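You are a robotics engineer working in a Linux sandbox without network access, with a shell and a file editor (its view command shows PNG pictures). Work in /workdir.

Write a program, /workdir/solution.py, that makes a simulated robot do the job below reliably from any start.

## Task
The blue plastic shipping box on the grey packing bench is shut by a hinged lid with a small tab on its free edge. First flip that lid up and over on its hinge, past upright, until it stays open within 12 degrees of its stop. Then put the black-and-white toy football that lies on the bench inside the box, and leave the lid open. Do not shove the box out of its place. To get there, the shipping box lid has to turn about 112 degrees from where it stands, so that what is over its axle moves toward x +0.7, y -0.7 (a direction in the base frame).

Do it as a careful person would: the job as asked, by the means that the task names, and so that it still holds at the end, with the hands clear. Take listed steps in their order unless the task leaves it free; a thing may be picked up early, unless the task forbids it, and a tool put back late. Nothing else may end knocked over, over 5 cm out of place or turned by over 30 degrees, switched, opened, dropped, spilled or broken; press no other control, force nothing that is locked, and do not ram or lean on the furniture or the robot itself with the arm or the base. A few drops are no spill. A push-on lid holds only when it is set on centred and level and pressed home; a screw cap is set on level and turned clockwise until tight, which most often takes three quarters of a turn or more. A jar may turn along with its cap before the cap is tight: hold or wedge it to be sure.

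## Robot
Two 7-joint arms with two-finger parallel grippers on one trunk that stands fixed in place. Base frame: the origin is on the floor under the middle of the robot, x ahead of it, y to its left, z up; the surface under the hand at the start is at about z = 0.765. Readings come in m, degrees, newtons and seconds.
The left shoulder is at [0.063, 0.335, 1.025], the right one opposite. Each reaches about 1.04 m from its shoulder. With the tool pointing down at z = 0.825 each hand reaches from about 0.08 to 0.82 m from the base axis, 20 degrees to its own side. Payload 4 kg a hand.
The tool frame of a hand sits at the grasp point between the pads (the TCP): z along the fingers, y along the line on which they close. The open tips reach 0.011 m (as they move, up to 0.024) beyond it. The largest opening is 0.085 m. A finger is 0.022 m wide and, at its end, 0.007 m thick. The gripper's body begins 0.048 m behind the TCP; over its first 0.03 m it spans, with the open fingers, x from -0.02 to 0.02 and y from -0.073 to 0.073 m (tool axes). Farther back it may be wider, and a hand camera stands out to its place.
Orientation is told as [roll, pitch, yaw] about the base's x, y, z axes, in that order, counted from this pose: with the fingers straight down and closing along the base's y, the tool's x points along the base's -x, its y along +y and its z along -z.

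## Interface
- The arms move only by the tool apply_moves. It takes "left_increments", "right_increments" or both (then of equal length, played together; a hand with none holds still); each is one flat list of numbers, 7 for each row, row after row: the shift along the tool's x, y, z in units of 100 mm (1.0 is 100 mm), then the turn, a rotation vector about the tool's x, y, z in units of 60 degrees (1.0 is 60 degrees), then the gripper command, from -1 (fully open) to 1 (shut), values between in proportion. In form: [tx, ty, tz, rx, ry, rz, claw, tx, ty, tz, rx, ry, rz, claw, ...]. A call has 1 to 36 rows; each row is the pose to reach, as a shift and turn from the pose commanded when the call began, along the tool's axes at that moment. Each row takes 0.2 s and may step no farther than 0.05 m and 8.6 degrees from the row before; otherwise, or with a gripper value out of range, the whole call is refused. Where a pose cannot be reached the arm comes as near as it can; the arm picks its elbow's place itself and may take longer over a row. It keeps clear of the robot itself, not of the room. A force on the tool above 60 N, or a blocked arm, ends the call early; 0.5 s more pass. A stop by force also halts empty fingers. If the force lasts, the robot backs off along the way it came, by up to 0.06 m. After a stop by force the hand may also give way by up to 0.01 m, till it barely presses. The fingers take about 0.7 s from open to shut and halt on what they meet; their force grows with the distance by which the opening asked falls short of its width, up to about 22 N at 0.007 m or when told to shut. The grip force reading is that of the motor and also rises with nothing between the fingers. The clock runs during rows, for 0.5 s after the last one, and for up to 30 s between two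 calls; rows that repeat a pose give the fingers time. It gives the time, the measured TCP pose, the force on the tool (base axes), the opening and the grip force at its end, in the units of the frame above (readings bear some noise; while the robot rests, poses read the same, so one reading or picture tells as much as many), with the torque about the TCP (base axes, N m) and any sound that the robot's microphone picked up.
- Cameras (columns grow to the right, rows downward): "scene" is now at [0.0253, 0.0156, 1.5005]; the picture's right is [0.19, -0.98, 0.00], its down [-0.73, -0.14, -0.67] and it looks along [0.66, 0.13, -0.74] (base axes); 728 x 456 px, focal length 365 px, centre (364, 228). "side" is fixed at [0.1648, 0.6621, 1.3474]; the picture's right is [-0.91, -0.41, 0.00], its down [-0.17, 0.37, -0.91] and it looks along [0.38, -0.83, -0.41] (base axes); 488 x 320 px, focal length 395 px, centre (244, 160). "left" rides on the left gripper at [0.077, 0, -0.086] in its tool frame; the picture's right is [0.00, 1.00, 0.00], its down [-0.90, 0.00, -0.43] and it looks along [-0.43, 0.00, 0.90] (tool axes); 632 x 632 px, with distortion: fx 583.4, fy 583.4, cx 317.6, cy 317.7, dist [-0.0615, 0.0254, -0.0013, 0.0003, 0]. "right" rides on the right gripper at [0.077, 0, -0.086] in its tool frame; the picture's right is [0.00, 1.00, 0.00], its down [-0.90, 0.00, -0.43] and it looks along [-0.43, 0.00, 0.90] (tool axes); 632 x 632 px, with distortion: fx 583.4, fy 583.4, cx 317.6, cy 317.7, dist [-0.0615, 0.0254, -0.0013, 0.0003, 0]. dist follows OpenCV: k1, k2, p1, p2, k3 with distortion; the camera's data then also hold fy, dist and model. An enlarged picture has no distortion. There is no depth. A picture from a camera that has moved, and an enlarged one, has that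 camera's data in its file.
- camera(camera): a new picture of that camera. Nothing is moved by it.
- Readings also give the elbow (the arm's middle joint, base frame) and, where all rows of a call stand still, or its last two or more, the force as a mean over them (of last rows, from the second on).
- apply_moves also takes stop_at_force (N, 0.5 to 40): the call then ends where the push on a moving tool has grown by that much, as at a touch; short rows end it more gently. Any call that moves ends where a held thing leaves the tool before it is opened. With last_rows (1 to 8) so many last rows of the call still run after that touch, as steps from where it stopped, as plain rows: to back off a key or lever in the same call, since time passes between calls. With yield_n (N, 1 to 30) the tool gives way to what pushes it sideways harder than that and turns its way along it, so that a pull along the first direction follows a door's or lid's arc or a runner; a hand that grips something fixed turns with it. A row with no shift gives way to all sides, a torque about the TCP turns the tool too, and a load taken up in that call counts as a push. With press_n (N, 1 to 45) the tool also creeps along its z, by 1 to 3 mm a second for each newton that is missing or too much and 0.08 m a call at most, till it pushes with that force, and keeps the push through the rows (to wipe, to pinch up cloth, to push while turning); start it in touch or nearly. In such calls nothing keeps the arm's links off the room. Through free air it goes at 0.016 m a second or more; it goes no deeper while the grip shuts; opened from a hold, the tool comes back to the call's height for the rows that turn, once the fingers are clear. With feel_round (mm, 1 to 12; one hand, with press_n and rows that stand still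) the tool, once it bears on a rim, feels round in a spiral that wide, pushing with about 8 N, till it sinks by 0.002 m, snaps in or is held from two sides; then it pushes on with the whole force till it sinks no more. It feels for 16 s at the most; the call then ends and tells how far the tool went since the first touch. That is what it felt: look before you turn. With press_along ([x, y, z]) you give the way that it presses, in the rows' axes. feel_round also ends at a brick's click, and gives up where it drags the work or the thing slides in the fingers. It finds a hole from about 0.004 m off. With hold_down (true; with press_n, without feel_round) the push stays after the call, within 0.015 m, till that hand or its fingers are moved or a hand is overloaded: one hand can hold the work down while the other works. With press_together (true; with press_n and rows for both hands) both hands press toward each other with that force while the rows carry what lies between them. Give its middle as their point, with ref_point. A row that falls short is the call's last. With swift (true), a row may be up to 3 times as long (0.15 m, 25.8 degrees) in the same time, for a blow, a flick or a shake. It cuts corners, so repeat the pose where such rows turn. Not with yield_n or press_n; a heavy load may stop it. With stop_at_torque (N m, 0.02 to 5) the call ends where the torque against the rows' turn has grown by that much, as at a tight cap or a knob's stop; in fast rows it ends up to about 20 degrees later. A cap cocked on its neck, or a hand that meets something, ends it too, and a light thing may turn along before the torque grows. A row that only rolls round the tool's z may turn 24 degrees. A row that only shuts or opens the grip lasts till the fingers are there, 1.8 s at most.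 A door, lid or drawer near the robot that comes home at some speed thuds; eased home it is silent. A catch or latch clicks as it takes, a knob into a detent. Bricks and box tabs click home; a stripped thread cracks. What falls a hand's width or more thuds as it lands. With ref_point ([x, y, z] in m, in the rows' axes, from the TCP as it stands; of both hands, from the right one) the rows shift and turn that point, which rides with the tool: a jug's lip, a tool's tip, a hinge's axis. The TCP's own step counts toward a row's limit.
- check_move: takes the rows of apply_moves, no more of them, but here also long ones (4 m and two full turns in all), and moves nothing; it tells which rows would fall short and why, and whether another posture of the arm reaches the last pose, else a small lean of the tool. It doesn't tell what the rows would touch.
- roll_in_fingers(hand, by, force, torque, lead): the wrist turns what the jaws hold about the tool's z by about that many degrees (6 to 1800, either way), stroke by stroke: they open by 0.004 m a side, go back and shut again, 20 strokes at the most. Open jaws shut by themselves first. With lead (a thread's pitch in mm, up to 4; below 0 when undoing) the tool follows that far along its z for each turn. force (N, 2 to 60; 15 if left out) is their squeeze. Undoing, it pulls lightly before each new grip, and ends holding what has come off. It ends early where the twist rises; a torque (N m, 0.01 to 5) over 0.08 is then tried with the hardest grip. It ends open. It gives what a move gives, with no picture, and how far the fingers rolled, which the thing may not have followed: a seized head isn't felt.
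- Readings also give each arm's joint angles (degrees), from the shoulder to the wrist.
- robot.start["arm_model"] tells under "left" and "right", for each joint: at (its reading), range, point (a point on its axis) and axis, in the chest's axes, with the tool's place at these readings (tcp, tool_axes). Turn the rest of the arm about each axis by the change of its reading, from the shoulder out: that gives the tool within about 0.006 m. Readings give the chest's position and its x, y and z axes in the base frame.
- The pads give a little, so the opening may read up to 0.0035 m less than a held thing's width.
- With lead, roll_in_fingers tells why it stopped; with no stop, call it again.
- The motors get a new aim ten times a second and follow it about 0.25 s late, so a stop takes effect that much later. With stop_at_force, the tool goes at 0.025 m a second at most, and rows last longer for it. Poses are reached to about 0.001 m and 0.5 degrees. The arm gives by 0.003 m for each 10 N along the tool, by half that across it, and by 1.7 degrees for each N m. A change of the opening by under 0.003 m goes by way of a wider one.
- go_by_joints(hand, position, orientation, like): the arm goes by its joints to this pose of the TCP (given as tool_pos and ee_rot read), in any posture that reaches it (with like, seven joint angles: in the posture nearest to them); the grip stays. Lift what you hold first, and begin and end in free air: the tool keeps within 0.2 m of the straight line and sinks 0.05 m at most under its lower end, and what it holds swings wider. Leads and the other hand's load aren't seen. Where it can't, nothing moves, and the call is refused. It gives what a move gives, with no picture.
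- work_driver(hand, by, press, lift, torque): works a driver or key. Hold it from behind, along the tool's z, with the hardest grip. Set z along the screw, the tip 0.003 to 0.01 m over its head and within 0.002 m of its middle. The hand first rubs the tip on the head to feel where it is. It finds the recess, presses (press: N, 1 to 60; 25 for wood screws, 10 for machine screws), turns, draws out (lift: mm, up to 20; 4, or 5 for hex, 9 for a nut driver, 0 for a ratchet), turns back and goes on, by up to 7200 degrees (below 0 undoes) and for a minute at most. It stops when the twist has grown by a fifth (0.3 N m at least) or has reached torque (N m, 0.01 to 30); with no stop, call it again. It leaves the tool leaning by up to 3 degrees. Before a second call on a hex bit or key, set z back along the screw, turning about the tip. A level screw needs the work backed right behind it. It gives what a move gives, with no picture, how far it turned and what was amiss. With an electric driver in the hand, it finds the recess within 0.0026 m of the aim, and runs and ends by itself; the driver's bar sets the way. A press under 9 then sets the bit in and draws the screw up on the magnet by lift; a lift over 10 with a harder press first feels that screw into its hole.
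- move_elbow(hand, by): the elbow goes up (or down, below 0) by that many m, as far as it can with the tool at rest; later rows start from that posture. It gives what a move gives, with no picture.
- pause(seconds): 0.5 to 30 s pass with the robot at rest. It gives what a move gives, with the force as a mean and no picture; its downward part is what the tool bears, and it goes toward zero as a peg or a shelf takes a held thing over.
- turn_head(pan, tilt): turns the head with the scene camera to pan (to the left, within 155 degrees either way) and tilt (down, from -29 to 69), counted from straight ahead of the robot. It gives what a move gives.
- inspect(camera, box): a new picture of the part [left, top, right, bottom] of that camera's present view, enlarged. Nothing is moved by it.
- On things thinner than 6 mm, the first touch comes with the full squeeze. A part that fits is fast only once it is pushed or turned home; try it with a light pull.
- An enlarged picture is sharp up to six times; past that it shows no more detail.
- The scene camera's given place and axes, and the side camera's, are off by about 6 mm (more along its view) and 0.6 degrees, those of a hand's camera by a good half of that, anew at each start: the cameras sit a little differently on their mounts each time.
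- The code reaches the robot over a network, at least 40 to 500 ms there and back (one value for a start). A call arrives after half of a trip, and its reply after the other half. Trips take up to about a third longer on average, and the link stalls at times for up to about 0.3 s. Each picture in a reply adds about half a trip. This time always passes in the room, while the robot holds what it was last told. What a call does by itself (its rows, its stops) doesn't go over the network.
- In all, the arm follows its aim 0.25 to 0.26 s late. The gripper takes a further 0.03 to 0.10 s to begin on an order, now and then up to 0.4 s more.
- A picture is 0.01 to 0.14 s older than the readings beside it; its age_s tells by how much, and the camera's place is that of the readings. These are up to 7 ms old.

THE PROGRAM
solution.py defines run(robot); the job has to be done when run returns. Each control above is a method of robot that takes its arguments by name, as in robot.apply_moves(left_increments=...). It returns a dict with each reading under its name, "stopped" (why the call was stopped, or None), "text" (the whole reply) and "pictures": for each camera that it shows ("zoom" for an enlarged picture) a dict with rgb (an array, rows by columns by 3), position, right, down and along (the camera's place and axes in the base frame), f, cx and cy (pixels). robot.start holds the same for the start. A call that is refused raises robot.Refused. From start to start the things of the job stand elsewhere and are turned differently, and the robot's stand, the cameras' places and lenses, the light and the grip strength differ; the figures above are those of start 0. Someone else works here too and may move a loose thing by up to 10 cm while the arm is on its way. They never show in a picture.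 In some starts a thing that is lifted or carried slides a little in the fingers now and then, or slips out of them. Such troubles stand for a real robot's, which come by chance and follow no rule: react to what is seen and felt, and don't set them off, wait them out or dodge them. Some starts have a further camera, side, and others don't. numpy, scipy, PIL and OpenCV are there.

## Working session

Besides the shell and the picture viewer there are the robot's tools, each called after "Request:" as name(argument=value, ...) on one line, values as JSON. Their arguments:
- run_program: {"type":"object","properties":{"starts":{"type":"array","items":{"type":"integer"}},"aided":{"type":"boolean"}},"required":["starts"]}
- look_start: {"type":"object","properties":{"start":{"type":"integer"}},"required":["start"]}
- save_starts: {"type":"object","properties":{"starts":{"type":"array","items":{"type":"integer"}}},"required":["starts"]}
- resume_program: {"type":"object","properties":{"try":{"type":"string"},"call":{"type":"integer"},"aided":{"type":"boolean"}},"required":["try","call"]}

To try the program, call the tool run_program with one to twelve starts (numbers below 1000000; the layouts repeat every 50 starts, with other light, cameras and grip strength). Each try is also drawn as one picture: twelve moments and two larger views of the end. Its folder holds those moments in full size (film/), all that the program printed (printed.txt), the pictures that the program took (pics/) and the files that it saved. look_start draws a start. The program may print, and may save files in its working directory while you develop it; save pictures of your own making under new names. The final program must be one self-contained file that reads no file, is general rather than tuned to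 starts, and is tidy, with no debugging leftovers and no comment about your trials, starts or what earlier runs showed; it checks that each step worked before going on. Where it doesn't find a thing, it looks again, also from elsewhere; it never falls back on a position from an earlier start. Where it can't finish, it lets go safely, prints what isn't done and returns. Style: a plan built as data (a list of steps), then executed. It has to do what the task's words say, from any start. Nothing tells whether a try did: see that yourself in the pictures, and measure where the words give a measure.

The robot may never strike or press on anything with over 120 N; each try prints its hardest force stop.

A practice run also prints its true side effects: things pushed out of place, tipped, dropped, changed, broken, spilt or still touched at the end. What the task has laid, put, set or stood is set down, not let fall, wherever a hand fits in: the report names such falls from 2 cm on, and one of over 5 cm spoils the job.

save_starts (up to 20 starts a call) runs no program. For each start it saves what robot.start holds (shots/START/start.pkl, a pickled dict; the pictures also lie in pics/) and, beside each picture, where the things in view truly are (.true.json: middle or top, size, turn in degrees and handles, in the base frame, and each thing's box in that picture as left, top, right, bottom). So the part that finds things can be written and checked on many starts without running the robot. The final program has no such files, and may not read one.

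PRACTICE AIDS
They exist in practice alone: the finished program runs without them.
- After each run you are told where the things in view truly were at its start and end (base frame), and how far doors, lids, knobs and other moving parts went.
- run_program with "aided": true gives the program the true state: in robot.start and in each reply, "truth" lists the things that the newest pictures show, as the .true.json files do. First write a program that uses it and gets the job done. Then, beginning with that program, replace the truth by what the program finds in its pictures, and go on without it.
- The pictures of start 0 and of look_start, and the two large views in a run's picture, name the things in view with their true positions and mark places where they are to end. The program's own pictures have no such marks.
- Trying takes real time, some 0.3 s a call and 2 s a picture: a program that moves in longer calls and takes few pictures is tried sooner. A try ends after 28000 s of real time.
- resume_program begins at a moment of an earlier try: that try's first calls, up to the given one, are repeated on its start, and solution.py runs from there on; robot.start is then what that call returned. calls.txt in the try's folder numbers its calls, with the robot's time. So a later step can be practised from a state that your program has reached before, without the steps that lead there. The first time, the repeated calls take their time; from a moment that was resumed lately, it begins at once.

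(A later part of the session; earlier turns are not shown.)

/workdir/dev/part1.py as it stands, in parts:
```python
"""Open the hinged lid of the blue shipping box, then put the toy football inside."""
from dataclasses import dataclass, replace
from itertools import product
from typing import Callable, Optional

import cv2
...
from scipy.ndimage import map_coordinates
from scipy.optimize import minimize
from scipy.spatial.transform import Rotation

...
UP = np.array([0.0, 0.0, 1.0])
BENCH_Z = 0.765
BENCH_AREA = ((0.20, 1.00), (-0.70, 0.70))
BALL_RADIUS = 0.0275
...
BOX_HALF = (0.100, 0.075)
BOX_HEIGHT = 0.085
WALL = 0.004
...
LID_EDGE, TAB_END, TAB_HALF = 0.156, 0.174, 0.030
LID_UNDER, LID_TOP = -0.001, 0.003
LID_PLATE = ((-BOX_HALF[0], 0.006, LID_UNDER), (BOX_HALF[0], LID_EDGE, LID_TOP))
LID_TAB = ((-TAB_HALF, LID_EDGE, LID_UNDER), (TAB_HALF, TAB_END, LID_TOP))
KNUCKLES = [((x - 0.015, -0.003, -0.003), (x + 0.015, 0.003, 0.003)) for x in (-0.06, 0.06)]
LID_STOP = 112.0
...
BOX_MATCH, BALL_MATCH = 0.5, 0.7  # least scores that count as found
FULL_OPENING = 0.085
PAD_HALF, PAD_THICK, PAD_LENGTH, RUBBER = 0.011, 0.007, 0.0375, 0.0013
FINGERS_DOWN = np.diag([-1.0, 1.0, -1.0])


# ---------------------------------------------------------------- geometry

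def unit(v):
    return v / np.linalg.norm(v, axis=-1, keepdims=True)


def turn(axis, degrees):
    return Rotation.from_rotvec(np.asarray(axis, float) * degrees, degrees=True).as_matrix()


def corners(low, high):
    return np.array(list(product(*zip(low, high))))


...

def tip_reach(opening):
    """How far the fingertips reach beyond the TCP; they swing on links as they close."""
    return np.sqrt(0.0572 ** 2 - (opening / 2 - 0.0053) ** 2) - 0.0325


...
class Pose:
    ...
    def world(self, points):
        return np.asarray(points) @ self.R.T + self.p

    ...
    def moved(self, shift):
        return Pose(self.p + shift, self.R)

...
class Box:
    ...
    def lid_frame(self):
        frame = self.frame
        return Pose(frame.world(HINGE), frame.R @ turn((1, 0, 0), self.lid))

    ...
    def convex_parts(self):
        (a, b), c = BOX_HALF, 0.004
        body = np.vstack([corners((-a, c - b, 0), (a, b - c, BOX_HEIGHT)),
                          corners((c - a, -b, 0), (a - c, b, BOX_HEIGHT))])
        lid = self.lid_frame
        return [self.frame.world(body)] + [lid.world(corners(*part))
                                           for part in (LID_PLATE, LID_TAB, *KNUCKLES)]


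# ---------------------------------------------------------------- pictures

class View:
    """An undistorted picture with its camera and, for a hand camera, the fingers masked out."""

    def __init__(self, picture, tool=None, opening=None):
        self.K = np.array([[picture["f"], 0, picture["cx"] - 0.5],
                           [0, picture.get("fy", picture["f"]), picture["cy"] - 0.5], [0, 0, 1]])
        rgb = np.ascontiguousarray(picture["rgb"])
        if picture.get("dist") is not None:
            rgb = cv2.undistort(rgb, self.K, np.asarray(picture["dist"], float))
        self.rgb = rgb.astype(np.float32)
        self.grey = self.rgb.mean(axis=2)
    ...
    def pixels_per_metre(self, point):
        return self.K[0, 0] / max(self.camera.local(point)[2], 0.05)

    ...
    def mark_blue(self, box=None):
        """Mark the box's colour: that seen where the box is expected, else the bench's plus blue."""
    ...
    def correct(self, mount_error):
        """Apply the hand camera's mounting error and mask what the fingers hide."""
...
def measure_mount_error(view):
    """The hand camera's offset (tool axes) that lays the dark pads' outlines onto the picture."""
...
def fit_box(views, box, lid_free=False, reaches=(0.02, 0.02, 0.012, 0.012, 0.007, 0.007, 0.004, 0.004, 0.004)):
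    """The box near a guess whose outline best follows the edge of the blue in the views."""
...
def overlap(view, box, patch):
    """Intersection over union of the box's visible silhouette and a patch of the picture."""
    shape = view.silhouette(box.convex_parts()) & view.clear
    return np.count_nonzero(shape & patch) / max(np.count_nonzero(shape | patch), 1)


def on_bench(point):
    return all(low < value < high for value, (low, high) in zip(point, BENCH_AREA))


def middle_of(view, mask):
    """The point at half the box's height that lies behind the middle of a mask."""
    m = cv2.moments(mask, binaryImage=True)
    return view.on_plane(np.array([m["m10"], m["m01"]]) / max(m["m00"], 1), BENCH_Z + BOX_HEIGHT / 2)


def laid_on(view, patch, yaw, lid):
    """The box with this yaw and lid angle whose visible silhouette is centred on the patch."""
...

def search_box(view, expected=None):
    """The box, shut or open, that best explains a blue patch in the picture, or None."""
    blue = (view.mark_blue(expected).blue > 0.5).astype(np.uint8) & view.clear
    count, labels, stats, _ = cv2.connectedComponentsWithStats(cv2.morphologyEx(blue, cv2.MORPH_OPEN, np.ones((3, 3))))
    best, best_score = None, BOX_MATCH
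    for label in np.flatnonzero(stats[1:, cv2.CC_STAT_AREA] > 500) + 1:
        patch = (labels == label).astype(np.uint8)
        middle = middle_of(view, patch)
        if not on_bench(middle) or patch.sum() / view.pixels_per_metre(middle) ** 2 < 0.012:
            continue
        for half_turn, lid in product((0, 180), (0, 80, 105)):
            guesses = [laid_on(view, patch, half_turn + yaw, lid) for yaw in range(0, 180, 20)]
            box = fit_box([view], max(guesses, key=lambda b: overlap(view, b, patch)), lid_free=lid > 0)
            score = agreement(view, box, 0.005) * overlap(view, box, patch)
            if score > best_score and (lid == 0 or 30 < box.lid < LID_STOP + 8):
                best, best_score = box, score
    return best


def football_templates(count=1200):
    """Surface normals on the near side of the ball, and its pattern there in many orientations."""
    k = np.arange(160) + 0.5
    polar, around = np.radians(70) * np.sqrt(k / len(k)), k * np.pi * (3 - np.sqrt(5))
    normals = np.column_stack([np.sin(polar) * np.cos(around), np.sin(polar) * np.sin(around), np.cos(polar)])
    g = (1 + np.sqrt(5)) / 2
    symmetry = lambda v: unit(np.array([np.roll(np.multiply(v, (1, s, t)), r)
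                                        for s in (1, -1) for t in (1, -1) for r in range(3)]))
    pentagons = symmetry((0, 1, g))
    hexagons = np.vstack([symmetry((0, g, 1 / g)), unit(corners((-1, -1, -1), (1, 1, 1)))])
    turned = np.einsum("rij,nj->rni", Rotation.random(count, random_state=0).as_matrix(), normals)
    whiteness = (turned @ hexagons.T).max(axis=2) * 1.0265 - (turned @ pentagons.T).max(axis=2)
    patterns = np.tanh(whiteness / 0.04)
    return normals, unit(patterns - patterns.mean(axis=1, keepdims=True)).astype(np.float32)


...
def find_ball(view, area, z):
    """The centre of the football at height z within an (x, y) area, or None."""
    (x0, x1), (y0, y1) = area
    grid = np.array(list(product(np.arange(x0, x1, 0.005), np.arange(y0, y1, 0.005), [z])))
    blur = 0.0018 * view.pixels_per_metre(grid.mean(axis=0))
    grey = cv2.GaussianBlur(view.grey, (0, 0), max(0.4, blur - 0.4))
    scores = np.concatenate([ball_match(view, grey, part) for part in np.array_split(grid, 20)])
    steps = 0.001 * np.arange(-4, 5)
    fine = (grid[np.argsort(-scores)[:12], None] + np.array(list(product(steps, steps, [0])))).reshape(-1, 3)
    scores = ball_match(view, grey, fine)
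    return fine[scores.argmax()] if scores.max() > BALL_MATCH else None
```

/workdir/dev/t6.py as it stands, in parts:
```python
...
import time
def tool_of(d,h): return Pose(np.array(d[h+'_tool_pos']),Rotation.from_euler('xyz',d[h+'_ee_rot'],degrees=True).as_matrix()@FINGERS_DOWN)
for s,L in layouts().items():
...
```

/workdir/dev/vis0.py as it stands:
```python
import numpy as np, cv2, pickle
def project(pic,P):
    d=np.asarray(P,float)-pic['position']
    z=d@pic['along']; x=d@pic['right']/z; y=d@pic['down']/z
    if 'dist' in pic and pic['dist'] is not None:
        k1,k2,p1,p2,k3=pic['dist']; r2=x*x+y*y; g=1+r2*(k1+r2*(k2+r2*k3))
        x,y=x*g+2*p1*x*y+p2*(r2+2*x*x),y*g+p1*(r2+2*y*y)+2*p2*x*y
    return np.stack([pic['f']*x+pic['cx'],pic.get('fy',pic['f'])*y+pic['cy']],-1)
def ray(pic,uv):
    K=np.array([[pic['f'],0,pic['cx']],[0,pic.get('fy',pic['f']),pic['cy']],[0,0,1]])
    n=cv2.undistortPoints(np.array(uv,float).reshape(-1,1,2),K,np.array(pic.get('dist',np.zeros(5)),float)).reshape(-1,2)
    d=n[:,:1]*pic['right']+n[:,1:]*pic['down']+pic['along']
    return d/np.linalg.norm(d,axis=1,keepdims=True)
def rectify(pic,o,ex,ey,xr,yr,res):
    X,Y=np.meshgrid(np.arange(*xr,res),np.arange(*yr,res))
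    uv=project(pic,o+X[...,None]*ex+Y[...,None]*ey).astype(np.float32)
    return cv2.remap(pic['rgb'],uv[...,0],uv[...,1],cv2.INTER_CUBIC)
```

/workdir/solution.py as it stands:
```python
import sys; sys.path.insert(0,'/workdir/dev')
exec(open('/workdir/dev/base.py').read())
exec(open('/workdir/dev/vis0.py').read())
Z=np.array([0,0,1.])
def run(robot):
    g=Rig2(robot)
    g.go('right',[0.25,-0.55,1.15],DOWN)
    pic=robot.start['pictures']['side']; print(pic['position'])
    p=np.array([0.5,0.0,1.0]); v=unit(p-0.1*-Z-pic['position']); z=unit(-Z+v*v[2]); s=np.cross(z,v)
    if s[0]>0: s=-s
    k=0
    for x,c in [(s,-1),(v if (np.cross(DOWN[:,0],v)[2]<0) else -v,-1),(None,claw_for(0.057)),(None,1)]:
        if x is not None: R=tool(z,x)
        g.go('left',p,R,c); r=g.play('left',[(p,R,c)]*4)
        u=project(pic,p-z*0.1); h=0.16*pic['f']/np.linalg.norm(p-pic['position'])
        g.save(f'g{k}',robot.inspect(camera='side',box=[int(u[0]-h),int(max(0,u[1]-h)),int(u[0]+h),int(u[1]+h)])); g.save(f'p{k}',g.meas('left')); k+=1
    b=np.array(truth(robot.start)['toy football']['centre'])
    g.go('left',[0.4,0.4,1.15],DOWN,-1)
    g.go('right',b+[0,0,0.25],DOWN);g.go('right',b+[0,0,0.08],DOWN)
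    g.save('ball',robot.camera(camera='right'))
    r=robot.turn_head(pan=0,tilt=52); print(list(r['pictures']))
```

```bash
cd /workdir; python3 - <<'E'
s=open('dev/part1.py').read()
old=s[s.index('def search_box'):s.index('def football_templates')]
new='''def search_box(view, lids, expected=None):
    """The box that best explains a blue patch, with its lid near one of these angles, or None."""
    blue = (view.mark_blue(expected).blue > 0.5).astype(np.uint8) & view.clear
    _, labels, stats, _ = cv2.connectedComponentsWithStats(cv2.morphologyEx(blue, cv2.MORPH_OPEN, np.ones((3, 3))))
    sectors = [expected.yaw + np.arange(-40, 41, 20)] if expected else np.arange(0, 360, 20).reshape(2, -1)
    best, best_score = None, BOX_MATCH
    for label in np.flatnonzero(stats[1:, cv2.CC_STAT_AREA] > 500) + 1:
        patch = (labels == label).astype(np.uint8)
        middle = middle_of(view, patch)
        if not on_bench(middle) or patch.sum() / view.pixels_per_metre(middle) ** 2 < 0.012:
            continue
        for yaws, lid in product(sectors, lids):
            guess = max((laid_on(view, patch, yaw, lid) for yaw in yaws), key=lambda b: overlap(view, b, patch))
            box = fit_box([view], guess, lid_free=lid > 0)
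            score = agreement(view, box, 0.005) * overlap(view, box, patch)
            if score > best_score and (lid == 0 or 30 < box.lid < LID_STOP + 8):
                best, best_score = box, score
    return best


'''
s=s.replace(old,new)
s=s.replace('''from dataclasses import dataclass, replace
from itertools import product
from typing import Callable, Optional
''','''from collections import Counter
from dataclasses import dataclass, replace
from functools import cached_property, partial
from itertools import product
from typing import Callable
''').replace("from scipy.optimize import minimize\n","")
s=s.replace('''FINGERS_DOWN = np.diag([-1.0, 1.0, -1.0])
''','''FINGERS_DOWN = np.diag([-1.0, 1.0, -1.0])
CAMERA_PLACE, CAMERA_AXIS = np.array([0.077, 0.0, -0.086]), np.array([-0.43, 0.0, 0.903])
UPPER_ARM, FOREARM, WRIST_TO_TCP, FOREARM_RADIUS = 0.4208, 0.3143, 0.3095, 0.05

CLUTTER_TOP = 0.885  # the other things on the bench stay below this height
TAB_OPENING = 2 * TAB_HALF - 0.002  # a light pinch, so that the tab can pivot between the pads
BALL_OPENING = 0.075  # round the ball, without touching it
LID_RAISED, LID_STANDS, LID_PUSHED, LID_OPEN = 86.0, 70.0, 111.0, 105.0
TOUCH_FORCE = 5.0
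''')
s=s.replace('''def tip_reach(opening):''','''def wrap(degrees):
    return (degrees + 180) % 360 - 180


def heading(v):
    return np.degrees(np.arctan2(v[1], v[0]))


def level(degrees):
    """The horizontal unit vector with this heading."""
    return turn(UP, degrees)[:, 0]


def tip_reach(opening):''')
s=s.replace('''                                           for part in (LID_PLATE, LID_TAB, *KNUCKLES)]
''','''                                           for part in (LID_PLATE, LID_TAB, *KNUCKLES)]

    @cached_property
    def surface(self):
        """Points all over the walls, the lid and the tab."""
        (a, b), span = BOX_HALF, np.linspace(-1, 1, 17)
        ring = [(a * s, b * side) for s in span for side in (1, -1)] + [(a * side, b * s) for s in span for side in (1, -1)]
        walls = [(x, y, z) for x, y in ring for z in (0.03, 0.06, BOX_HEIGHT)]
        plate = list(product(a * span, np.linspace(0, LID_EDGE, 11), [0]))
        tab = list(product(TAB_HALF * span[::4], [TAB_END], [0]))
        return np.vstack([self.frame.world(walls), self.lid_frame.world(plate + tab)])

    def holds(self, ball):
        return all(np.abs(self.frame.local(ball)[:2]) < BOX_HALF)
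''')
open('dev/part1.py','w').write(s)
E
cat > dev/part2.py <<'E'


# ---------------------------------------------------------------- the hand's poses and the room it needs

def hand_axes(lean, yaw):
    """Fingers down, turned by yaw, then with the wrist leaning along a level vector of that many degrees."""
    return turn(np.cross(UP, lean), 1) @ turn(UP, yaw) @ FINGERS_DOWN


def lean_and_yaw(R):
    back = -R[:, 2]
    lean = level(heading(back)) * np.degrees(np.arccos(np.clip(back[2], -1, 1)))
    return lean, heading((turn(np.cross(UP, lean), -1) @ R @ FINGERS_DOWN)[:, 0])


def glide(start, goal, vias=(), swing=None, step=0.04):
    """Poses from start through the via points to goal, a row apart; swing is the change of yaw."""
    (lean, yaw), (end_lean, end_yaw) = lean_and_yaw(start.R), lean_and_yaw(goal.R)
    swing = wrap(end_yaw - yaw) if swing is None else swing
    points = np.array([start.p, *vias, goal.p])
    covered = np.append(0, np.cumsum(np.linalg.norm(np.diff(points, axis=0), axis=1) + 1e-9))
    count = int(max(covered[-1] / step, (np.linalg.norm(end_lean - lean) + abs(swing)) / 7.5)) + 1
    return [Pose(np.array([np.interp(f * covered[-1], covered, axis) for axis in points.T]),
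                 hand_axes(lean + f * (end_lean - lean), yaw + f * swing))
            for f in np.arange(1, count + 1) / count]


def hand_blocks(opening):
    """One half of the hand as blocks (low and high corner, tool axes), beginning with a finger's two."""
    tip, inner = tip_reach(opening), opening / 2
    return np.array([((-PAD_HALF, inner, tip - PAD_LENGTH), (PAD_HALF, inner + PAD_THICK, tip)),
                     ((-0.010, inner, tip - 0.045), (0.010, inner + 0.014, tip - 0.008)),
                     ((-0.020, inner, -0.048), (0.020, inner + 0.033, tip - PAD_LENGTH)),
                     ((-0.020, 0, -0.095), (0.020, 0.062 + 0.14 * opening, -0.048)),
                     ((-0.038, 0, -0.200), (0.038, 0.038, -0.078)),
                     ((-0.054, 0, -0.122), (0.097, 0.018, -0.084)),
                     ((0, 0, -0.170), (0.080, 0.042, -0.140)),
                     ((-0.046, 0, -0.360), (0.046, 0.046, -0.200))])


def gap(pose, blocks, points):
    """The least distance between points and the blocks of a hand at this pose."""
    local = pose.local(points)[:, None]
    local[..., 1] = np.abs(local[..., 1])
    outside = np.maximum(blocks[:, 0] - local, local - blocks[:, 1]).clip(min=0)
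    return np.sqrt((outside ** 2).sum(axis=2).min())


def lowest(pose, blocks):
    """The height of the lowest corner of a hand at this pose."""
    up = pose.R[2] * (1, -np.sign(pose.R[2, 1]), 1)
    return pose.p[2] + (blocks * up).min(axis=1).sum(axis=1).min()


def looking_at(point, distance, R):
    return Pose(point - R @ (CAMERA_AXIS * distance + CAMERA_PLACE), R)


def pinching(box, lid, tilts, camera_side, skew):
    """The hand with its pads on both ends of the tab. It tilts toward the box's front by an angle
    that runs through tilts as the lid rises, and by skew along the hinge."""
    tilt = np.interp(lid, (0, LID_RAISED), tilts)
    upright = turn(UP, 90 * camera_side) @ FINGERS_DOWN
    axes = box.frame.R @ turn((1, 0, 0), -tilt)
    R = axes @ turn((0, 1, 0), skew) @ upright
    pivot = replace(box, lid=lid).lid_frame.world((0, 0.168 - 0.002 * lid / LID_RAISED, 0.001))
    outward = 0.006 * np.clip(1 - np.mean(tilts) / 45, -1, 1)
    return Pose(pivot + outward * axes[:, 1], R).back(tip_reach(2 * TAB_HALF) - 0.005 - 0.0002 * abs(skew))


def pushing(box, lid, R, along):
    """The hand with its shut fingertips on the underside of the lid at this angle."""
    frame = replace(box, lid=lid).lid_frame
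    tips = corners((-PAD_HALF, -PAD_THICK, tip_reach(0)), (PAD_HALF, PAD_THICK, tip_reach(0))) @ R.T
    return Pose(frame.world((along, 0.135, LID_UNDER)) - tips[np.argmax(tips @ frame.R[:, 2])], R)


# ---------------------------------------------------------------- an arm

class Failed(Exception):
    """A step did not work."""


class Arm:
    def __init__(self, robot, name):
        self.robot, self.name = robot, name
        self.side = 1 if name == "left" else -1
        self.shoulder = np.array([0.063, 0.335 * self.side, 1.025])
        self.read(robot.start)
        self.aim, self.width = self.pose, FULL_OPENING
        self.mount_error, self.mount_contrast = np.zeros(3), 0.0
        self.way_out = []
        self.parked = False

    def read(self, reply):
        reading = lambda name: reply[f"{self.name}_{name}"]
        R = Rotation.from_euler("xyz", reading("ee_rot"), degrees=True).as_matrix() @ FINGERS_DOWN
        self.pose = Pose(np.array(reading("tool_pos")), R)
        self.opening, self.last_joint = reading("opening"), reading("joint angles")[6]

    def wrist_and_elbow(self, pose):
        wrist = pose.back(WRIST_TO_TCP).p
        span = np.linalg.norm(wrist - self.shoulder)
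        along = (wrist - self.shoulder) / span
        foot = min((UPPER_ARM ** 2 - FOREARM ** 2 + span ** 2) / (2 * span), UPPER_ARM)
        return wrist, self.shoulder + foot * along + np.sqrt(UPPER_ARM ** 2 - foot ** 2) * unit(UP - along * along[2])

    def reach_margin(self, pose):
        """How far within the arm's reach and its wrist's bend the pose lies."""
        wrist, elbow = self.wrist_and_elbow(pose)
        span = np.linalg.norm(wrist - self.shoulder)
        bend = np.degrees(np.arccos(np.clip(unit(wrist - elbow) @ pose.R[:, 2], -1, 1)))
        return min(0.728 - span, span - 0.28, 0.003 * (116 - bend), wrist[0] - 0.10)

    def roll_at(self, pose):
        """About where the last joint stands at this pose, and the change of yaw that leads there."""
        bearing = lambda p: heading(p.back(WRIST_TO_TCP).p - self.shoulder)
        orbit = wrap(bearing(pose) - bearing(self.aim))
        roll = wrap(self.last_joint + self.side * (orbit - lean_and_yaw(pose.R)[1] + lean_and_yaw(self.aim.R)[1]))
        return roll, orbit - self.side * (roll - self.last_joint)

    def clearance(self, pose, blocks, points):
        """The least distance from the points to the hand's blocks and to the forearm."""
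        wrist, elbow = self.wrist_and_elbow(pose)
        along = np.clip((points - wrist) @ (elbow - wrist) / FOREARM ** 2, 0, 1)[:, None]
        forearm = np.linalg.norm(points - wrist - along * (elbow - wrist), axis=1).min() - FOREARM_RADIUS
        return min(gap(pose, blocks, points), forearm)

    def rows(self, poses):
        rows = [[*self.aim.local(pose.p) / 0.1, *Rotation.from_matrix(self.aim.R.T @ pose.R).as_rotvec(degrees=True) / 60,
                 1 - 2 * self.width / FULL_OPENING] for pose in poses]
        return {f"{self.name}_increments": np.ravel(rows).tolist()}

    def can_follow(self, route, work):
        poses = route[::-(len(route) // 20 + 1)][::-1] + work[::-(len(work) // 16 + 1)][::-1]
        return f"{self.name} hand would fall short" not in self.robot.check_move(**self.rows(poses))

    def follow(self, poses, **stops):
        """Move through the poses; tell whether the hand came to the last one with nothing stopping it."""
        self.parked = False
        for first in range(0, len(poses), 36):
            part = poses[first:first + 36]
            reply = self.robot.apply_moves(**self.rows(part), **stops)
            self.read(reply)
            if reply["stopped"] or np.linalg.norm(self.pose.p - part[-1].p) > 0.005:
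                self.aim = self.pose
                return False
            self.aim = part[-1]
        return True

    def move(self, goal, step=0.03, **stops):
        if not self.follow(glide(self.aim, goal, step=step), **stops):
            raise Failed("the hand was stopped on its way")

    def grip(self, width):
        self.width = width
        self.follow([self.aim] * 4)

    def back_out(self):
        while self.way_out:
            self.follow(glide(self.aim, self.way_out.pop(), step=0.02))

    def look(self):
        reply = self.robot.camera(camera=self.name)
        self.read(reply)
        view = View(reply["pictures"][self.name], self.pose, self.opening)
        if self.mount_contrast < 0.65 and self.opening > FULL_OPENING - 0.002:
            error, contrast = measure_mount_error(view)
            if contrast > max(self.mount_contrast, 0.5):
                self.mount_error, self.mount_contrast = error, contrast
        return view.correct(self.mount_error)

    def orientations(self, point, leans, rolls):
        """The hand leaning toward the shoulder; at roll 0 its camera is on the side away from it."""
        inward = heading(self.shoulder - point)
        for lean, roll in product(leans, rolls):
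            yaw = inward + roll
            yield lean, roll, hand_axes(lean * level(inward), yaw)


@dataclass
class Option:
    """One way to do something: the poses, of which the first is in free air, and what goes with them."""
    cost: float
    arm: Arm
    poses: list
    detail: object = None
    is_safe: Callable = lambda: True


# ---------------------------------------------------------------- the job

class Job:
    def __init__(self, robot):
        self.robot = robot
        self.arms = [Arm(robot, "left"), Arm(robot, "right")]
        self.arm = self.arms[0]  # the one at work
        self.box = self.ball = None  # as last seen
        self.lid_angles = (0,)  # round which the lid may stand
        self.pinch = None  # gives the hand's pose for a lid angle while it holds the tab
        self.carrying = False

    # ---- getting about

    def route(self, arm, goal):
        """The shortest of some ways through free air to the goal, or None."""
        blocks = hand_blocks(arm.width)
        if self.carrying:
            blocks = np.vstack([blocks, [((-BALL_RADIUS, 0, -BALL_RADIUS), (BALL_RADIUS,) * 3)]])
        box = self.box.surface if self.box else np.zeros((1, 3))
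        ends = (arm.aim, goal)
        room = min(0.035, *(0.8 * arm.clearance(end, blocks, box) for end in ends))
        floor = min(CLUTTER_TOP, *(lowest(end, blocks) - 0.01 for end in ends))
        slack = min(0.0, *(arm.reach_margin(end) - 0.01 for end in ends))
        shifts = [r * level(h) + z * UP for r, z in ((0.1, 0), (0.2, 0), (0.3, 0), (0.1, 0.1), (0.1, 0.2))
                  for h in range(0, 360, 45)] + [z * UP for z in (0.06, 0.12, 0.2)]
        detours = [[]] + [vias for d in shifts for vias in ([arm.aim.p + d], [goal.p + d], [arm.aim.p + d, goal.p + d])]
        effort = lambda vias: np.linalg.norm(np.diff([arm.aim.p, *vias, goal.p], axis=0) * (1, 1, 2), axis=1).sum()
        for vias in sorted(detours, key=effort):
            poses = glide(arm.aim, goal, vias, arm.roll_at(goal)[1], step=0.025 if self.carrying else 0.04)
            if all(arm.reach_margin(p) > slack and lowest(p, blocks) > floor and arm.clearance(p, blocks, box) >= room
                   for p in poses):
                return poses
        return None

    def ranked(self, options):
        """The options that are within reach and safe, best first."""
        def strain(option):
            margin = min(map(option.arm.reach_margin, option.poses))
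            roll = abs(option.arm.roll_at(option.poses[0])[0])
            return np.inf if margin < 0 else 1500 * max(0, 0.04 - margin) + 2 * max(0, roll - 135)

        costs = sorted(((option.cost + strain(option), option) for option in options), key=lambda pair: pair[0])
        return (option for cost, option in costs if cost < np.inf and option.is_safe())

    def go(self, options, purpose):
        """Bring a hand to the first pose of the best option that its arm can follow to the end."""
        for option in islice(self.ranked(options), 25):
            arm = option.arm
            route = self.route(arm, option.poses[0])
            if route and arm.can_follow(route, option.poses[1:]):
                if arm is not self.arm:
                    self.park(self.arm)
                    self.arm = arm
                if not arm.follow(route):
                    raise Failed(f"the hand was stopped on its way to {purpose}")
                return option
        raise Failed(f"no arm can get to {purpose}")

    def park(self, arm):
        if not arm.parked:
            self.arm = arm
            spot = np.array([0.25, 0.55 * arm.side, 1.15])
            self.go((Option(abs(arm.roll_at(Pose(spot, R))[1]) / 4, arm, [Pose(spot, R)])
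                     for _, _, R in arm.orientations(spot, [0], range(-120, 121, 40))), "its resting place")
            arm.parked = True

    def look_down_on(self, point, distance):
        """A hand camera's picture of a point from well above it."""
        def options():
            for arm in [self.arm] if self.carrying else self.arms:
                for lean, roll, R in arm.orientations(point, (0, 15, 30, 45, 60), range(-120, 121, 30)):
                    pose = looking_at(point, distance, R)
                    slant = np.degrees(np.arccos(-(R @ CAMERA_AXIS)[2]))
                    cost = abs(slant - 15) + abs(arm.roll_at(pose)[1]) / 10 + 20 * (arm is not self.arm)
                    yield Option(cost, arm, [pose], is_safe=partial(self.has_room, arm, [pose], FULL_OPENING, 0.04))

        return self.go(options(), "a place to look from").arm.look()

    def has_room(self, arm, poses, opening, room):
        blocks = hand_blocks(opening)
        return all(lowest(p, blocks) > BENCH_Z + 0.003
                   and (not self.box or arm.clearance(p, blocks, self.box.surface) > room) for p in poses)

    def survey(self):
        """Pictures of the bench: from the head, turned several ways, and then from the hands."""
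        for arm in self.arms:
            self.park(arm)
        for pan, tilt in ((0, 52), (25, 45), (-25, 45), (0, 65)):
            self.robot.turn_head(pan=pan, tilt=tilt)
            yield View(self.robot.camera(camera="scene")["pictures"]["scene"])
        for y, x in product((0.4, 0.0, -0.4), (0.40, 0.72)):
            yield self.look_down_on(np.array([x, y, BENCH_Z]), 0.5)

    # ---- the lid

    def find_box(self):
        for view in self.survey():
            self.box = search_box(view, self.lid_angles) or self.box
            if self.box:
                self.ball = find_ball(view, BENCH_AREA, BENCH_Z + BALL_RADIUS)
                return
        raise Failed("the box is not to be seen")

    def measure_box(self):
        view = self.look_down_on(self.box.frame.world((0, 0, 0.13 if self.box.lid else 0.085)), 0.40)
        box = search_box(view, self.lid_angles, self.box)
        if not box:
            raise Failed("the box is not where it was")
        self.box = box

    def pinch_tab(self):
        def is_safe(arm, way):
            body = hand_blocks(2 * TAB_HALF)[2:]
            return all(arm.clearance(way(self.box, lid), body, replace(self.box, lid=lid).surface) > 0.008
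                       for lid in np.linspace(0, LID_RAISED, 5))

        def options():
            starts = [(tilt, -1) for tilt in (-20, -10, 0, 10, 20)] + [(tilt, 1) for tilt in (-45, -35, -25)]
            for arm, (tilt, camera_side), rise, skew in product(self.arms, starts, (0, 15, 30, 45), (0, -5, 5, -10, 10)):
                way = partial(pinching, tilts=(tilt, tilt + rise), camera_side=camera_side, skew=skew)
                poses = [way(self.box, 0).back(0.10)] + [way(self.box, lid) for lid in np.linspace(0, LID_RAISED, 4)]
                cost = abs(tilt - 5) / 2 + rise / 2 + 5 * abs(skew) + 5 * (arm is not self.arm)
                yield Option(cost, arm, poses, way, partial(is_safe, arm, way))

        option = self.go(options(), "the tab")
        arm, way, views = option.arm, option.detail, []
        arm.way_out = [arm.aim]
        for stand_off in (0.04, 0.0, None):
            views.append(arm.look().mark_blue(self.box))
            box = fit_box(views[-1:], self.box)
            drift = np.linalg.norm(way(box, 0).p - way(self.box, 0).p)
            if drift > (0.015 if len(views) == 1 else 0.005) or agreement(views[-1], box, 0.003) < 0.5:
                raise Failed("the box has been moved")
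            self.box = fit_box(views, box, reaches=(0.004, 0.004))
            if stand_off is not None:
                arm.move(way(self.box, 0).back(stand_off), stop_at_force=TOUCH_FORCE)
        self.pinch = partial(way, self.box)
        arm.grip(2 * TAB_HALF + 0.006)
        arm.grip(TAB_OPENING)

    def holds_tab(self):
        return self.arm.opening > TAB_OPENING + 0.001

    def raise_lid(self):
        arm, self.lid_angles = self.arm, (0, 80, 105)
        raised = arm.follow([self.pinch(lid) for lid in np.linspace(0, LID_RAISED, 30)])
        self.box = replace(self.box, lid=LID_RAISED)
        arm.way_out = [arm.aim.moved(0.06 * UP)]
        if not (raised and self.holds_tab()):
            raise Failed("the tab was lost on the way up")
        self.let_go()

    def lid_stands(self):
        return self.box.lid > LID_STANDS

    def push_lid(self):
        box = self.box
        angles = np.linspace(min(box.lid, 100) - 12, LID_PUSHED, 16)

        def is_safe(arm, poses):
            blocks = hand_blocks(0)
            return (self.has_room(arm, glide(poses[0], poses[1], step=0.02), 0, 0.012)
                    and arm.clearance(poses[-1], blocks[2:], replace(box, lid=LID_STOP).surface) > 0.015)

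        def options():
            stop = replace(box, lid=LID_STOP).lid_frame
            for arm in self.arms:
                inward = heading(arm.shoulder - stop.p)
                for lean, off, roll, along in product((0, 15, 30, 45, 60), (0, -40, 40), range(-120, 121, 30), (0, -0.05, 0.05)):
                    R = hand_axes(lean * level(inward + off), inward + roll)
                    if R[:, 2] @ stop.R[:, 2] > 0.2 and (lean or not off):
                        first, last = (pushing(box, lid, R, along) for lid in angles[[0, -1]])
                        poses = [first.moved(0.09 * UP), first, last]
                        cost = lean / 2 + abs(arm.roll_at(first)[1]) / 10 + 300 * abs(along) + 20 * (arm is not self.arm)
                        yield Option(cost, arm, poses, (R, along), partial(is_safe, arm, poses))

        option = self.go(options(), "the raised lid")
        arm = option.arm
        arm.grip(0.0)
        arm.way_out = option.poses[:1]
        arm.move(option.poses[1], stop_at_force=TOUCH_FORCE)
        arm.way_out = option.poses[:2]
        arm.follow([pushing(box, lid, *option.detail) for lid in angles], stop_at_force=TOUCH_FORCE)
        self.box = replace(box, lid=LID_PUSHED)
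        arm.back_out()
        arm.grip(FULL_OPENING)

    def lid_is_open(self):
        return self.box.lid > LID_OPEN

    # ---- the ball

    def ball_near(self, view, point, spread):
        area = [(value - spread, value + spread) for value in point[:2]]
        return find_ball(view, area, BENCH_Z + BALL_RADIUS + WALL * self.box.holds(point))

    def locate_ball(self):
        if self.ball is not None:
            self.ball = self.ball_near(self.look_down_on(self.ball, 0.36), self.ball, 0.17)
        if self.ball is None:
            sightings = (find_ball(view, BENCH_AREA, BENCH_Z + BALL_RADIUS) for view in self.survey())
            rough = next((ball for ball in sightings if ball is not None), None)
            if rough is not None:
                self.ball = self.ball_near(self.look_down_on(rough, 0.36), rough, 0.17)

    def placements(self, arm):
        def is_safe(poses):
            return self.has_room(arm, glide(*poses, step=0.02), BALL_OPENING, 0.010)

        for x, y in product((0, -0.03, 0.03), (0.01, 0.03)):
            spot = self.box.frame.world((x, y, WALL + BALL_RADIUS))
            for lean, _, R in arm.orientations(spot, (0, 10, 20, 30, 40), range(-150, 151, 15)):
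                pose = Pose(spot, R).back(0.002)
                poses = [pose.moved(0.125 * UP), pose]
                cost = lean / 2 + 200 * abs(x) + 60 * (1 - abs(R[:, 1] @ self.box.frame.R[:, 0])) + 20 * max(0, -R[:, 0] @ self.box.frame.R[:, 1])
                yield Option(cost, arm, poses, is_safe=partial(is_safe, poses))

    def grasp_ball(self):
        def options():
            for arm in self.arms:
                if next(self.ranked(self.placements(arm)), None):
                    for lean, roll, R in arm.orientations(self.ball, (0, 10, 20, 30, 45), range(-150, 151, 15)):
                        pose = Pose(self.ball, R).back(0.002)
                        poses = [pose.back(0.13), pose, pose.moved(0.125 * UP)]
                        cost = abs(lean - 20) / 2 + abs(roll) / 4 + 5 * (arm is not self.arm)
                        yield Option(cost, arm, poses, is_safe=partial(self.has_room, arm, poses, BALL_OPENING, 0.015))

        arm = self.go(options(), "the football").arm
        arm.way_out = [arm.aim]
        for stand_off, tolerance in ((0.055, 0.02), (0.0, 0.005), (None, 0.005)):
            ball = self.ball_near(arm.look(), self.ball, 0.03)
            if ball is None or np.linalg.norm(ball - self.ball) > tolerance:
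                raise Failed("the football has been moved")
            self.ball, arm.width = ball, BALL_OPENING
            if stand_off is not None:
                arm.move(Pose(ball, arm.aim.R).back(stand_off + 0.002), stop_at_force=TOUCH_FORCE)
        arm.grip(2 * BALL_RADIUS - 0.010)

    def holds_ball(self):
        self.carrying = abs(self.arm.opening - 2 * BALL_RADIUS) < 0.007 and self.arm.width < 2 * BALL_RADIUS
        return self.carrying

    def carry_ball(self):
        arm = self.arm
        arm.way_out = []
        arm.move(arm.aim.moved(0.125 * UP), step=0.02)
        self.go(self.placements(arm), "the inside of the box")

    def set_ball_down(self):
        arm = self.arm
        arm.way_out = [arm.aim]
        arm.move(arm.aim.moved(-0.115 * UP), stop_at_force=TOUCH_FORCE)
        arm.follow(glide(arm.aim, arm.aim.moved(-0.015 * UP), step=0.001), stop_at_force=3.0)
        self.ball, self.carrying = arm.pose.p, False
        arm.grip(BALL_OPENING)
        arm.back_out()
        arm.grip(FULL_OPENING)

    def ball_is_inside(self):
        self.measure_box()
        self.ball = self.ball_near(self.arm.look(), self.box.frame.p, 0.12)
        return self.ball is not None and self.box.holds(self.ball) and self.lid_is_open()

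    def clear_hands(self):
        for arm in self.arms:
            self.park(arm)

    def let_go(self):
        self.arm.grip(BALL_OPENING)
        self.arm.back_out()
        self.arm.grip(FULL_OPENING)
        self.carrying = False


@dataclass(frozen=True)
class Step:
    name: str
    do: Callable
    worked: Callable = lambda job: True
    else_from: str = ""
    needless: Callable = lambda job: False


PLAN = [
    Step("find the box", Job.find_box),
    Step("measure the box", Job.measure_box, else_from="find the box"),
    Step("pinch the tab", Job.pinch_tab, Job.holds_tab, "measure the box", Job.lid_stands),
    Step("raise the lid", Job.raise_lid, else_from="measure the box", needless=Job.lid_stands),
    Step("see the lid stand", Job.measure_box, Job.lid_stands, "measure the box"),
    Step("push the lid to its stop", Job.push_lid, else_from="measure the box", needless=Job.lid_is_open),
    Step("see the lid stay open", Job.measure_box, Job.lid_is_open, "measure the box"),
    Step("find the football", Job.locate_ball, lambda job: job.ball is not None),
    Step("grasp the football", Job.grasp_ball, Job.holds_ball, "find the football"),
    Step("carry it over the box", Job.carry_ball, Job.holds_ball, "find the football"),
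    Step("set it down inside", Job.set_ball_down, Job.ball_is_inside, "measure the box"),
    Step("take the hands away", Job.clear_hands),
]


def run(robot):
    job, failures, names, index = Job(robot), Counter(), [step.name for step in PLAN], 0
    while index < len(PLAN):
        step = PLAN[index]
        try:
            if not step.needless(job):
                step.do(job)
                if not step.worked(job):
                    raise Failed("its check failed")
            index += 1
        except (Failed, robot.Refused) as reason:
            print(f"Could not {step.name}: {reason}.")
            failures[step.name] += 1
            job.let_go()
            if failures[step.name] >= 5:
                print("Not done: " + ", ".join(names[index:]) + ".")
                return
            index = names.index(step.else_from or step.name)
    print("Done: the lid is open and the football lies in the box.")
E
sed -i 's/^from itertools import product/from itertools import islice, product/' dev/part1.py
cat > dev/dbg.py <<'E'


# ---- development logging
import time as _time
def _fmt(b): return None if b is None else f"Box({b.x:.4f},{b.y:.4f},{wrap(b.yaw):.1f},lid {b.lid:.1f})"
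_state={'truth':None,'t':0}
def _true():
    T=_state['truth']
    if not T: return ''
    s=''
    if 'shipping box' in T and 'shipping box lid' in T:
        c=T['shipping box']['centre']; l=T['shipping box lid']; d=np.subtract(c,l['pivot'])
        s+=f" TRUE box({c[0]:.3f},{c[1]:.3f},{wrap(heading(np.cross(l['axis'],UP))-90)%180:.1f},lid {l['now']})"
    if 'toy football' in T: s+=f" ball {T['toy football']['centre']}"
    return s
class _Spy:
    def __init__(s,r): s._r=r; s.start=r.start; s.Refused=r.Refused; s.n=0
    def __getattr__(s,name):
        f=getattr(s._r,name)
        def g(**kw):
            r=f(**kw); s.n+=1
            _state['t']=r.get('time_s',_state['t'])
            if r.get('truth'):
                t=r['truth']; _state['truth']={x['name']:x for x in (t if isinstance(t,list) else t['things'])}
            if name=='check_move':
                k=[x for x in r if 'fall short' in x]
                if k: print('    check_move:',str(r[k[0]])[:160])
            if name=='apply_moves':
                h='left' if 'left_increments' in kw else 'right'
                print(f"    #{s.n} t={r['time_s']} {h} {len(kw[h+'_increments'])//7} rows -> {np.round(r[h+'_tool_pos'],4).tolist()} rpy {r[h+'_ee_rot']} open {r[h+'_opening']} grip {r[h+'_grip_force']} F {r[h+'_wrist_force']} J {np.round(r[h+'_joint angles']).astype(int).tolist()}", ('STOP '+str(r['stopped'])) if r['stopped'] else '', ('SOUND '+r['text'][r['text'].find('sound'):][:80]) if 'sound' in r['text'] else '')
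            if name=='camera':
                import pickle
                pickle.dump({k:v for k,v in r.items()},open(f'cam{s.n:03d}.pkl','wb')); print(f"    #{s.n} camera {kw['camera']}"+_true())
            return r
        return g
def _wrap_step(st):
    def do(job):
        print(f"== {st.name} t={_state['t']}"); t=_time.process_time()
        try: st.do(job)
        finally: print(f"   box {_fmt(job.box)} ball {None if job.ball is None else np.round(job.ball,4)} cpu {_time.process_time()-t:.1f}")
    return replace(st,do=do)
PLAN=[_wrap_step(s) for s in PLAN]
_go=Job.go
def _go2(self,options,purpose):
    o=_go(self,options,purpose)
    l,y=lean_and_yaw(o.poses[0].R)
    print(f"    went to {purpose}: {o.arm.name} cost {o.cost:.0f} lean {np.linalg.norm(l):.0f} margin {min(map(o.arm.reach_margin,o.poses)):.3f}",getattr(o.detail,'keywords',''))
    return o
Job.go=_go2
_fit=fit_box
def _agree_log(view,box,slack,_a=agreement):
    a=_a(view,box,slack)
    if slack<0.005: print(f"    fit {_fmt(box)} agreement {a:.2f}")
    return a
agreement=_agree_log
_run=run
def run(robot): _run(_Spy(robot))
E
cat > dev/build.sh <<'E'
#!/bin/bash
cd /workdir
cat dev/part1.py dev/part2.py > dev/sol.py
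if [ "$1" = final ]; then cp dev/sol.py solution.py; else cat dev/sol.py dev/dbg.py > solution.py; fi
python3 -c "import ast;ast.parse(open('solution.py').read())" && wc -l dev/sol.py
E
chmod +x dev/build.sh; dev/build.sh
python3 - <<'E'
import sys; sys.path.insert(0,'/workdir/dev')
from sol import *
b=Box(0.6,0,90,0)   # tab toward -x
for side in (-1,1):
    p=pinching(b,0,(10,10),side,0); print(side,p.p,np.round(p.R,2), 'cam',p.world(CAMERA_PLACE))
print(np.round(hand_axes(20*level(180),180),2))
E
```

```text
894 dev/sol.py
-1 [5.03957154e-01 2.13257957e-17 8.66067701e-01] [[-0.98  0.    0.17]
 [-0.    1.   -0.  ]
 [-0.17 -0.   -0.98]] cam [4.13193214e-01 2.43820044e-17 9.37390258e-01]
1 [5.03957154e-01 2.13257957e-17 8.66067701e-01] [[ 0.98 -0.    0.17]
 [-0.   -1.   -0.  ]
 [ 0.17 -0.   -0.98]] cam [ 5.64853608e-01 -9.29336784e-18  9.64132077e-01]
[[ 0.94 -0.    0.34]
 [-0.   -1.   -0.  ]
 [ 0.34  0.   -0.94]]
```

```bash
cd /workdir; sed -i 's/upright = turn(UP, 90 \* camera_side) @ FINGERS_DOWN/upright = turn(UP, -90 * camera_side) @ FINGERS_DOWN/' dev/part2.py; dev/build.sh
```

```text
894 dev/sol.py
```

Request:
run_program(starts=[0], aided=true)

```text
start 0: the program crashed; ended at 16 s after 9 calls; force stops 0; side effects: none; picture: runs/010_start0/film.png
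truly, at the start (base frame, m): shipping box lid middle [0.544, 0.059, 0.853], turned to -0.0 degrees (shut 0.0, open 112.0); toy football middle [0.749, -0.033, 0.792], turned -140.0 degrees; shipping box middle [0.546, 0.057, 0.807], turned -134.0 degrees
truly, at the end (base frame, m): shipping box lid middle [0.544, 0.059, 0.853], turned to -0.0 degrees (shut 0.0, open 112.0); toy football middle [0.749, -0.033, 0.792], turned -140.0 degrees; shipping box middle [0.546, 0.057, 0.807], turned -134.0 degrees
truly, parts that move: shipping box lid turns from 0 (shut) to 112 (open) degrees: -0 at the start, -0 to -0 on the way, -0 at the end
== find the box t=0
    #2 t=3.9 left 15 rows -> [0.2497, 0.5506, 1.1501] rpy [0.0, 0.1, 109.0] open 0.0854 grip 0.0 F [0.5, -0.1, 0.5] J [-5, -6, 40, 91, 3, 93, 116]  
    went to its resting place: left cost 27 lean 0 margin 0.070 
    #4 t=8.0 right 15 rows -> [0.2492, -0.5515, 1.1491] rpy [0.0, 0.0, -109.1] open 0.0853 grip 0.0 F [-0.5, -0.1, -0.5] J [-41, -3, 8, 91, 0, 92, 120]  
    went to its resting place: right cost 27 lean 0 margin 0.070 
    #6 camera scene TRUE box(0.546,0.057,46.2,lid -0.0) ball [0.749, -0.033, 0.792]
   box Box(0.5373,0.0639,45.8,lid 0.0) ball [ 0.741  -0.024   0.7925] cpu 0.9
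== measure the box t=9.3
    #8 t=15.4 right 17 rows -> [0.4566, 0.0589, 1.1293] rpy [16.0, 25.7, -106.4] open 0.0853 grip 0.0 F [0.2, 0.3, -0.1] J [9, 19, -52, 84, 27, 57, 5]  
    went to a place to look from: right cost 1 lean 30 margin 0.180 
    #9 camera right TRUE box(0.546,0.057,46.2,lid -0.0) ball [0.749, -0.033, 0.792]
   box Box(0.5373,0.0639,45.8,lid 0.0) ball [ 0.741  -0.024   0.7925] cpu 0.1
Traceback (most recent call last):
  File "solution.py", line 951, in run
    def run(robot): _run(_Spy(robot))
                    ~~~~^^^^^^^^^^^^^
  File "solution.py", line 882, in run
    step.do(job)
    ~~~~~~~^^^^^
  File "solution.py", line 933, in do
    try: st.do(job)
         ~~~~~^^^^^
  File "solution.py", line 681, in measure_box
    view = self.look_down_on(self.box.frame.world((0, 0, 0.13 if self.box.lid else 0.085)), 0.40)
  File "solution.py", line 653, in look_down_on
    return self.go(options(), "a place to look from").arm.look()
           ~~~~~~~~~~~~~~~~~~~~~~~~~~~~~~~~~~~~~~~~~~~~~~~~~~~^^
  File "solution.py", line 550, in look
    self.read(reply)
    ~~~~~~~~~^^^^^^^
  File "solution.py", line 482, in read
    R = Rotation.from_euler("xyz", reading("ee_rot"), degrees=True).as_matrix() @ FINGERS_DOWN
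                                   ~~~~~~~^^^^^^^^^^
  File "solution.py", line 481, in <lambda>
    reading = lambda name: reply[f"{self.name}_{name}"]
                           ~~~~~^^^^^^^^^^^^^^^^^^^^^^^
KeyError: 'right_ee_rot'
```

```bash
cd /workdir; python3 - <<'E'
s=open('dev/part2.py').read()
s=s.replace('''        reply = self.robot.camera(camera=self.name)
        self.read(reply)
        view = View(reply["pictures"][self.name], self.pose, self.opening)
''','''        view = View(self.robot.camera(camera=self.name)["pictures"][self.name], self.pose, self.opening)
''')
open('dev/part2.py','w').write(s)
E
dev/build.sh; wc -l dev/part1.py dev/part2.py; python3 -c "
import pickle;d=pickle.load(open('runs/010_start0/cam009.pkl','rb'));print(d.keys(),d['text'],{k:v for k,v in d['pictures']['right'].items() if k!='rgb'})"
```

```text
892 dev/sol.py
  385 dev/part1.py
  507 dev/part2.py
  892 total
dict_keys(['stopped', 'text', 'taken', 'truth', 'pictures']) taken {'position': array([0.4433, 0.0976, 1.2369]), 'right': array([ 0.8889, -0.3852,  0.248 ]), 'down': array([-0.3932, -0.9192, -0.0181]), 'along': array([ 0.235 , -0.0815, -0.9686]), 'f': 583.4, 'cx': 317.6, 'cy': 317.7, 'fy': 583.4, 'dist': array([-0.0615,  0.0254, -0.0013,  0.0003,  0.    ]), 'model': 'radial', 'age_s': 0.055}
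```

Request:
run_program(starts=[0], aided=true)

```text
start 0: the program ran to its end; ended at 99 s after 62 calls; force stops 0; side effects: none; picture: runs/011_start0/film.png
truly, at the start (base frame, m): shipping box lid middle [0.544, 0.059, 0.853], turned to -0.0 degrees (shut 0.0, open 112.0); toy football middle [0.749, -0.033, 0.792], turned -140.0 degrees; shipping box middle [0.546, 0.057, 0.807], turned -134.0 degrees
truly, at the end (base frame, m): shipping box lid middle [0.622, -0.02, 0.927], turned to 112.0 degrees (shut 0.0, open 112.0); toy football middle [0.749, -0.033, 0.792], turned -140.0 degrees; shipping box middle [0.542, 0.057, 0.807], turned -134.0 degrees; start button middle [0.89, -0.338, 0.829], slid to -0.0 (shut 0.0, open 0.005); stop button middle [0.89, -0.4, 0.829], slid to -0.0 (shut 0.0, open 0.005); main switch middle [0.97, -0.346, 0.832], turned to 90.0 degrees (shut 0.0, open 90.0)
truly, parts that move: shipping box lid turns from 0 (shut) to 112 (open) degrees: -0 at the start, -0 to 112 on the way, 112 at the end; start button slides from 0 (shut) to 5 (open) mm: -0 at the start, -0 to -0 on the way, -0 at the end; stop button slides from 0 (shut) to 5 (open) mm: -0 at the start, -0 to -0 on the way, -0 at the end; main switch turns from 0 (shut) to 90 (open) degrees: 90 at the start, 90 to 90 on the way, 90 at the end; jog button slides from 0 (shut) to 5 (open) mm: -0 at the start, -0 to -0 on the way, -0 at the end
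 112.0) ball [0.749, -0.033, 0.792]
   box Box(0.5436,0.0561,46.1,lid 111.1) ball [ 0.751  -0.035   0.7925] cpu 0.2
== grasp the football t=84.2
   box Box(0.5436,0.0561,46.1,lid 111.1) ball [ 0.751  -0.035   0.7925] cpu 0.5
Could not grasp the football: no arm can get to the football.
    #51 t=86.7 right 4 rows -> [0.7096, -0.0965, 1.0322] rpy [-15.9, 25.8, 169.9] open 0.0751 grip 0.1 F [-0.4, -0.9, 0.7] J [5, 36, -25, 70, 19, 48, -38]  
    #52 t=88.4 right 4 rows -> [0.7096, -0.0965, 1.0322] rpy [-15.9, 25.8, 169.9] open 0.0853 grip 0.0 F [-0.9, -0.3, -0.4] J [5, 36, -25, 70, 19, 48, -38]  
== find the football t=88.4
    #54 t=89.4 right 1 rows -> [0.7095, -0.0952, 1.0324] rpy [-15.9, 25.8, 169.9] open 0.0853 grip 0.1 F [0.1, 1.0, 0.2] J [5, 36, -25, 70, 19, 48, -38]  
    went to a place to look from: right cost 1 lean 30 margin 0.125 
    #55 camera right TRUE box(0.542,0.057,46.2,lid 112.0) ball [0.749, -0.033, 0.792]
   box Box(0.5436,0.0561,46.1,lid 111.1) ball [ 0.751  -0.036   0.7925] cpu 0.2
== grasp the football t=89.4
   box Box(0.5436,0.0561,46.1,lid 111.1) ball [ 0.751  -0.036   0.7925] cpu 0.6
Could not grasp the football: no arm can get to the football.
    #56 t=92.1 right 4 rows -> [0.7096, -0.0954, 1.0322] rpy [-15.9, 25.8, 169.9] open 0.075 grip 0.1 F [0.0, 1.1, -0.5] J [5, 36, -25, 70, 19, 48, -38]  
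    #57 t=93.7 right 4 rows -> [0.7096, -0.0954, 1.0323] rpy [-15.9, 25.8, 169.9] open 0.0849 grip 0.0 F [-0.2, -0.6, 0.3] J [5, 36, -25, 70, 19, 48, -38]  
== find the football t=93.7
    #59 t=94.8 right 1 rows -> [0.7096, -0.0963, 1.0321] rpy [-15.9, 25.8, 169.9] open 0.0849 grip 0.0 F [0.4, -0.1, -0.6] J [5, 36, -25, 70, 19, 48, -38]  
    went to a place to look from: right cost 1 lean 30 margin 0.125 
    #60 camera right TRUE box(0.542,0.057,46.2,lid 112.0) ball [0.749, -0.033, 0.792]
   box Box(0.5436,0.0561,46.1,lid 111.1) ball [ 0.75   -0.034   0.7925] cpu 0.2
== grasp the football t=94.8
   box Box(0.5436,0.0561,46.1,lid 111.1) ball [ 0.75   -0.034   0.7925] cpu 0.5
Could not grasp the football: no arm can get to the football.
    #61 t=97.3 right 4 rows -> [0.7095, -0.0961, 1.0323] rpy [-15.9, 25.8, 169.9] open 0.0755 grip 0.2 F [-0.3, -0.4, 0.0] J [5, 36, -25, 70, 19, 48, -38]  
    #62 t=99.0 right 4 rows -> [0.7095, -0.0961, 1.0323] rpy [-15.9, 25.8, 169.9] open 0.0851 grip 0.0 F [0.6, 0.1, 0.6] J [5, 36, -25, 70, 19, 48, -38]  
Not done: grasp the football, carry it over the box, set it down inside, take the hands away.
```

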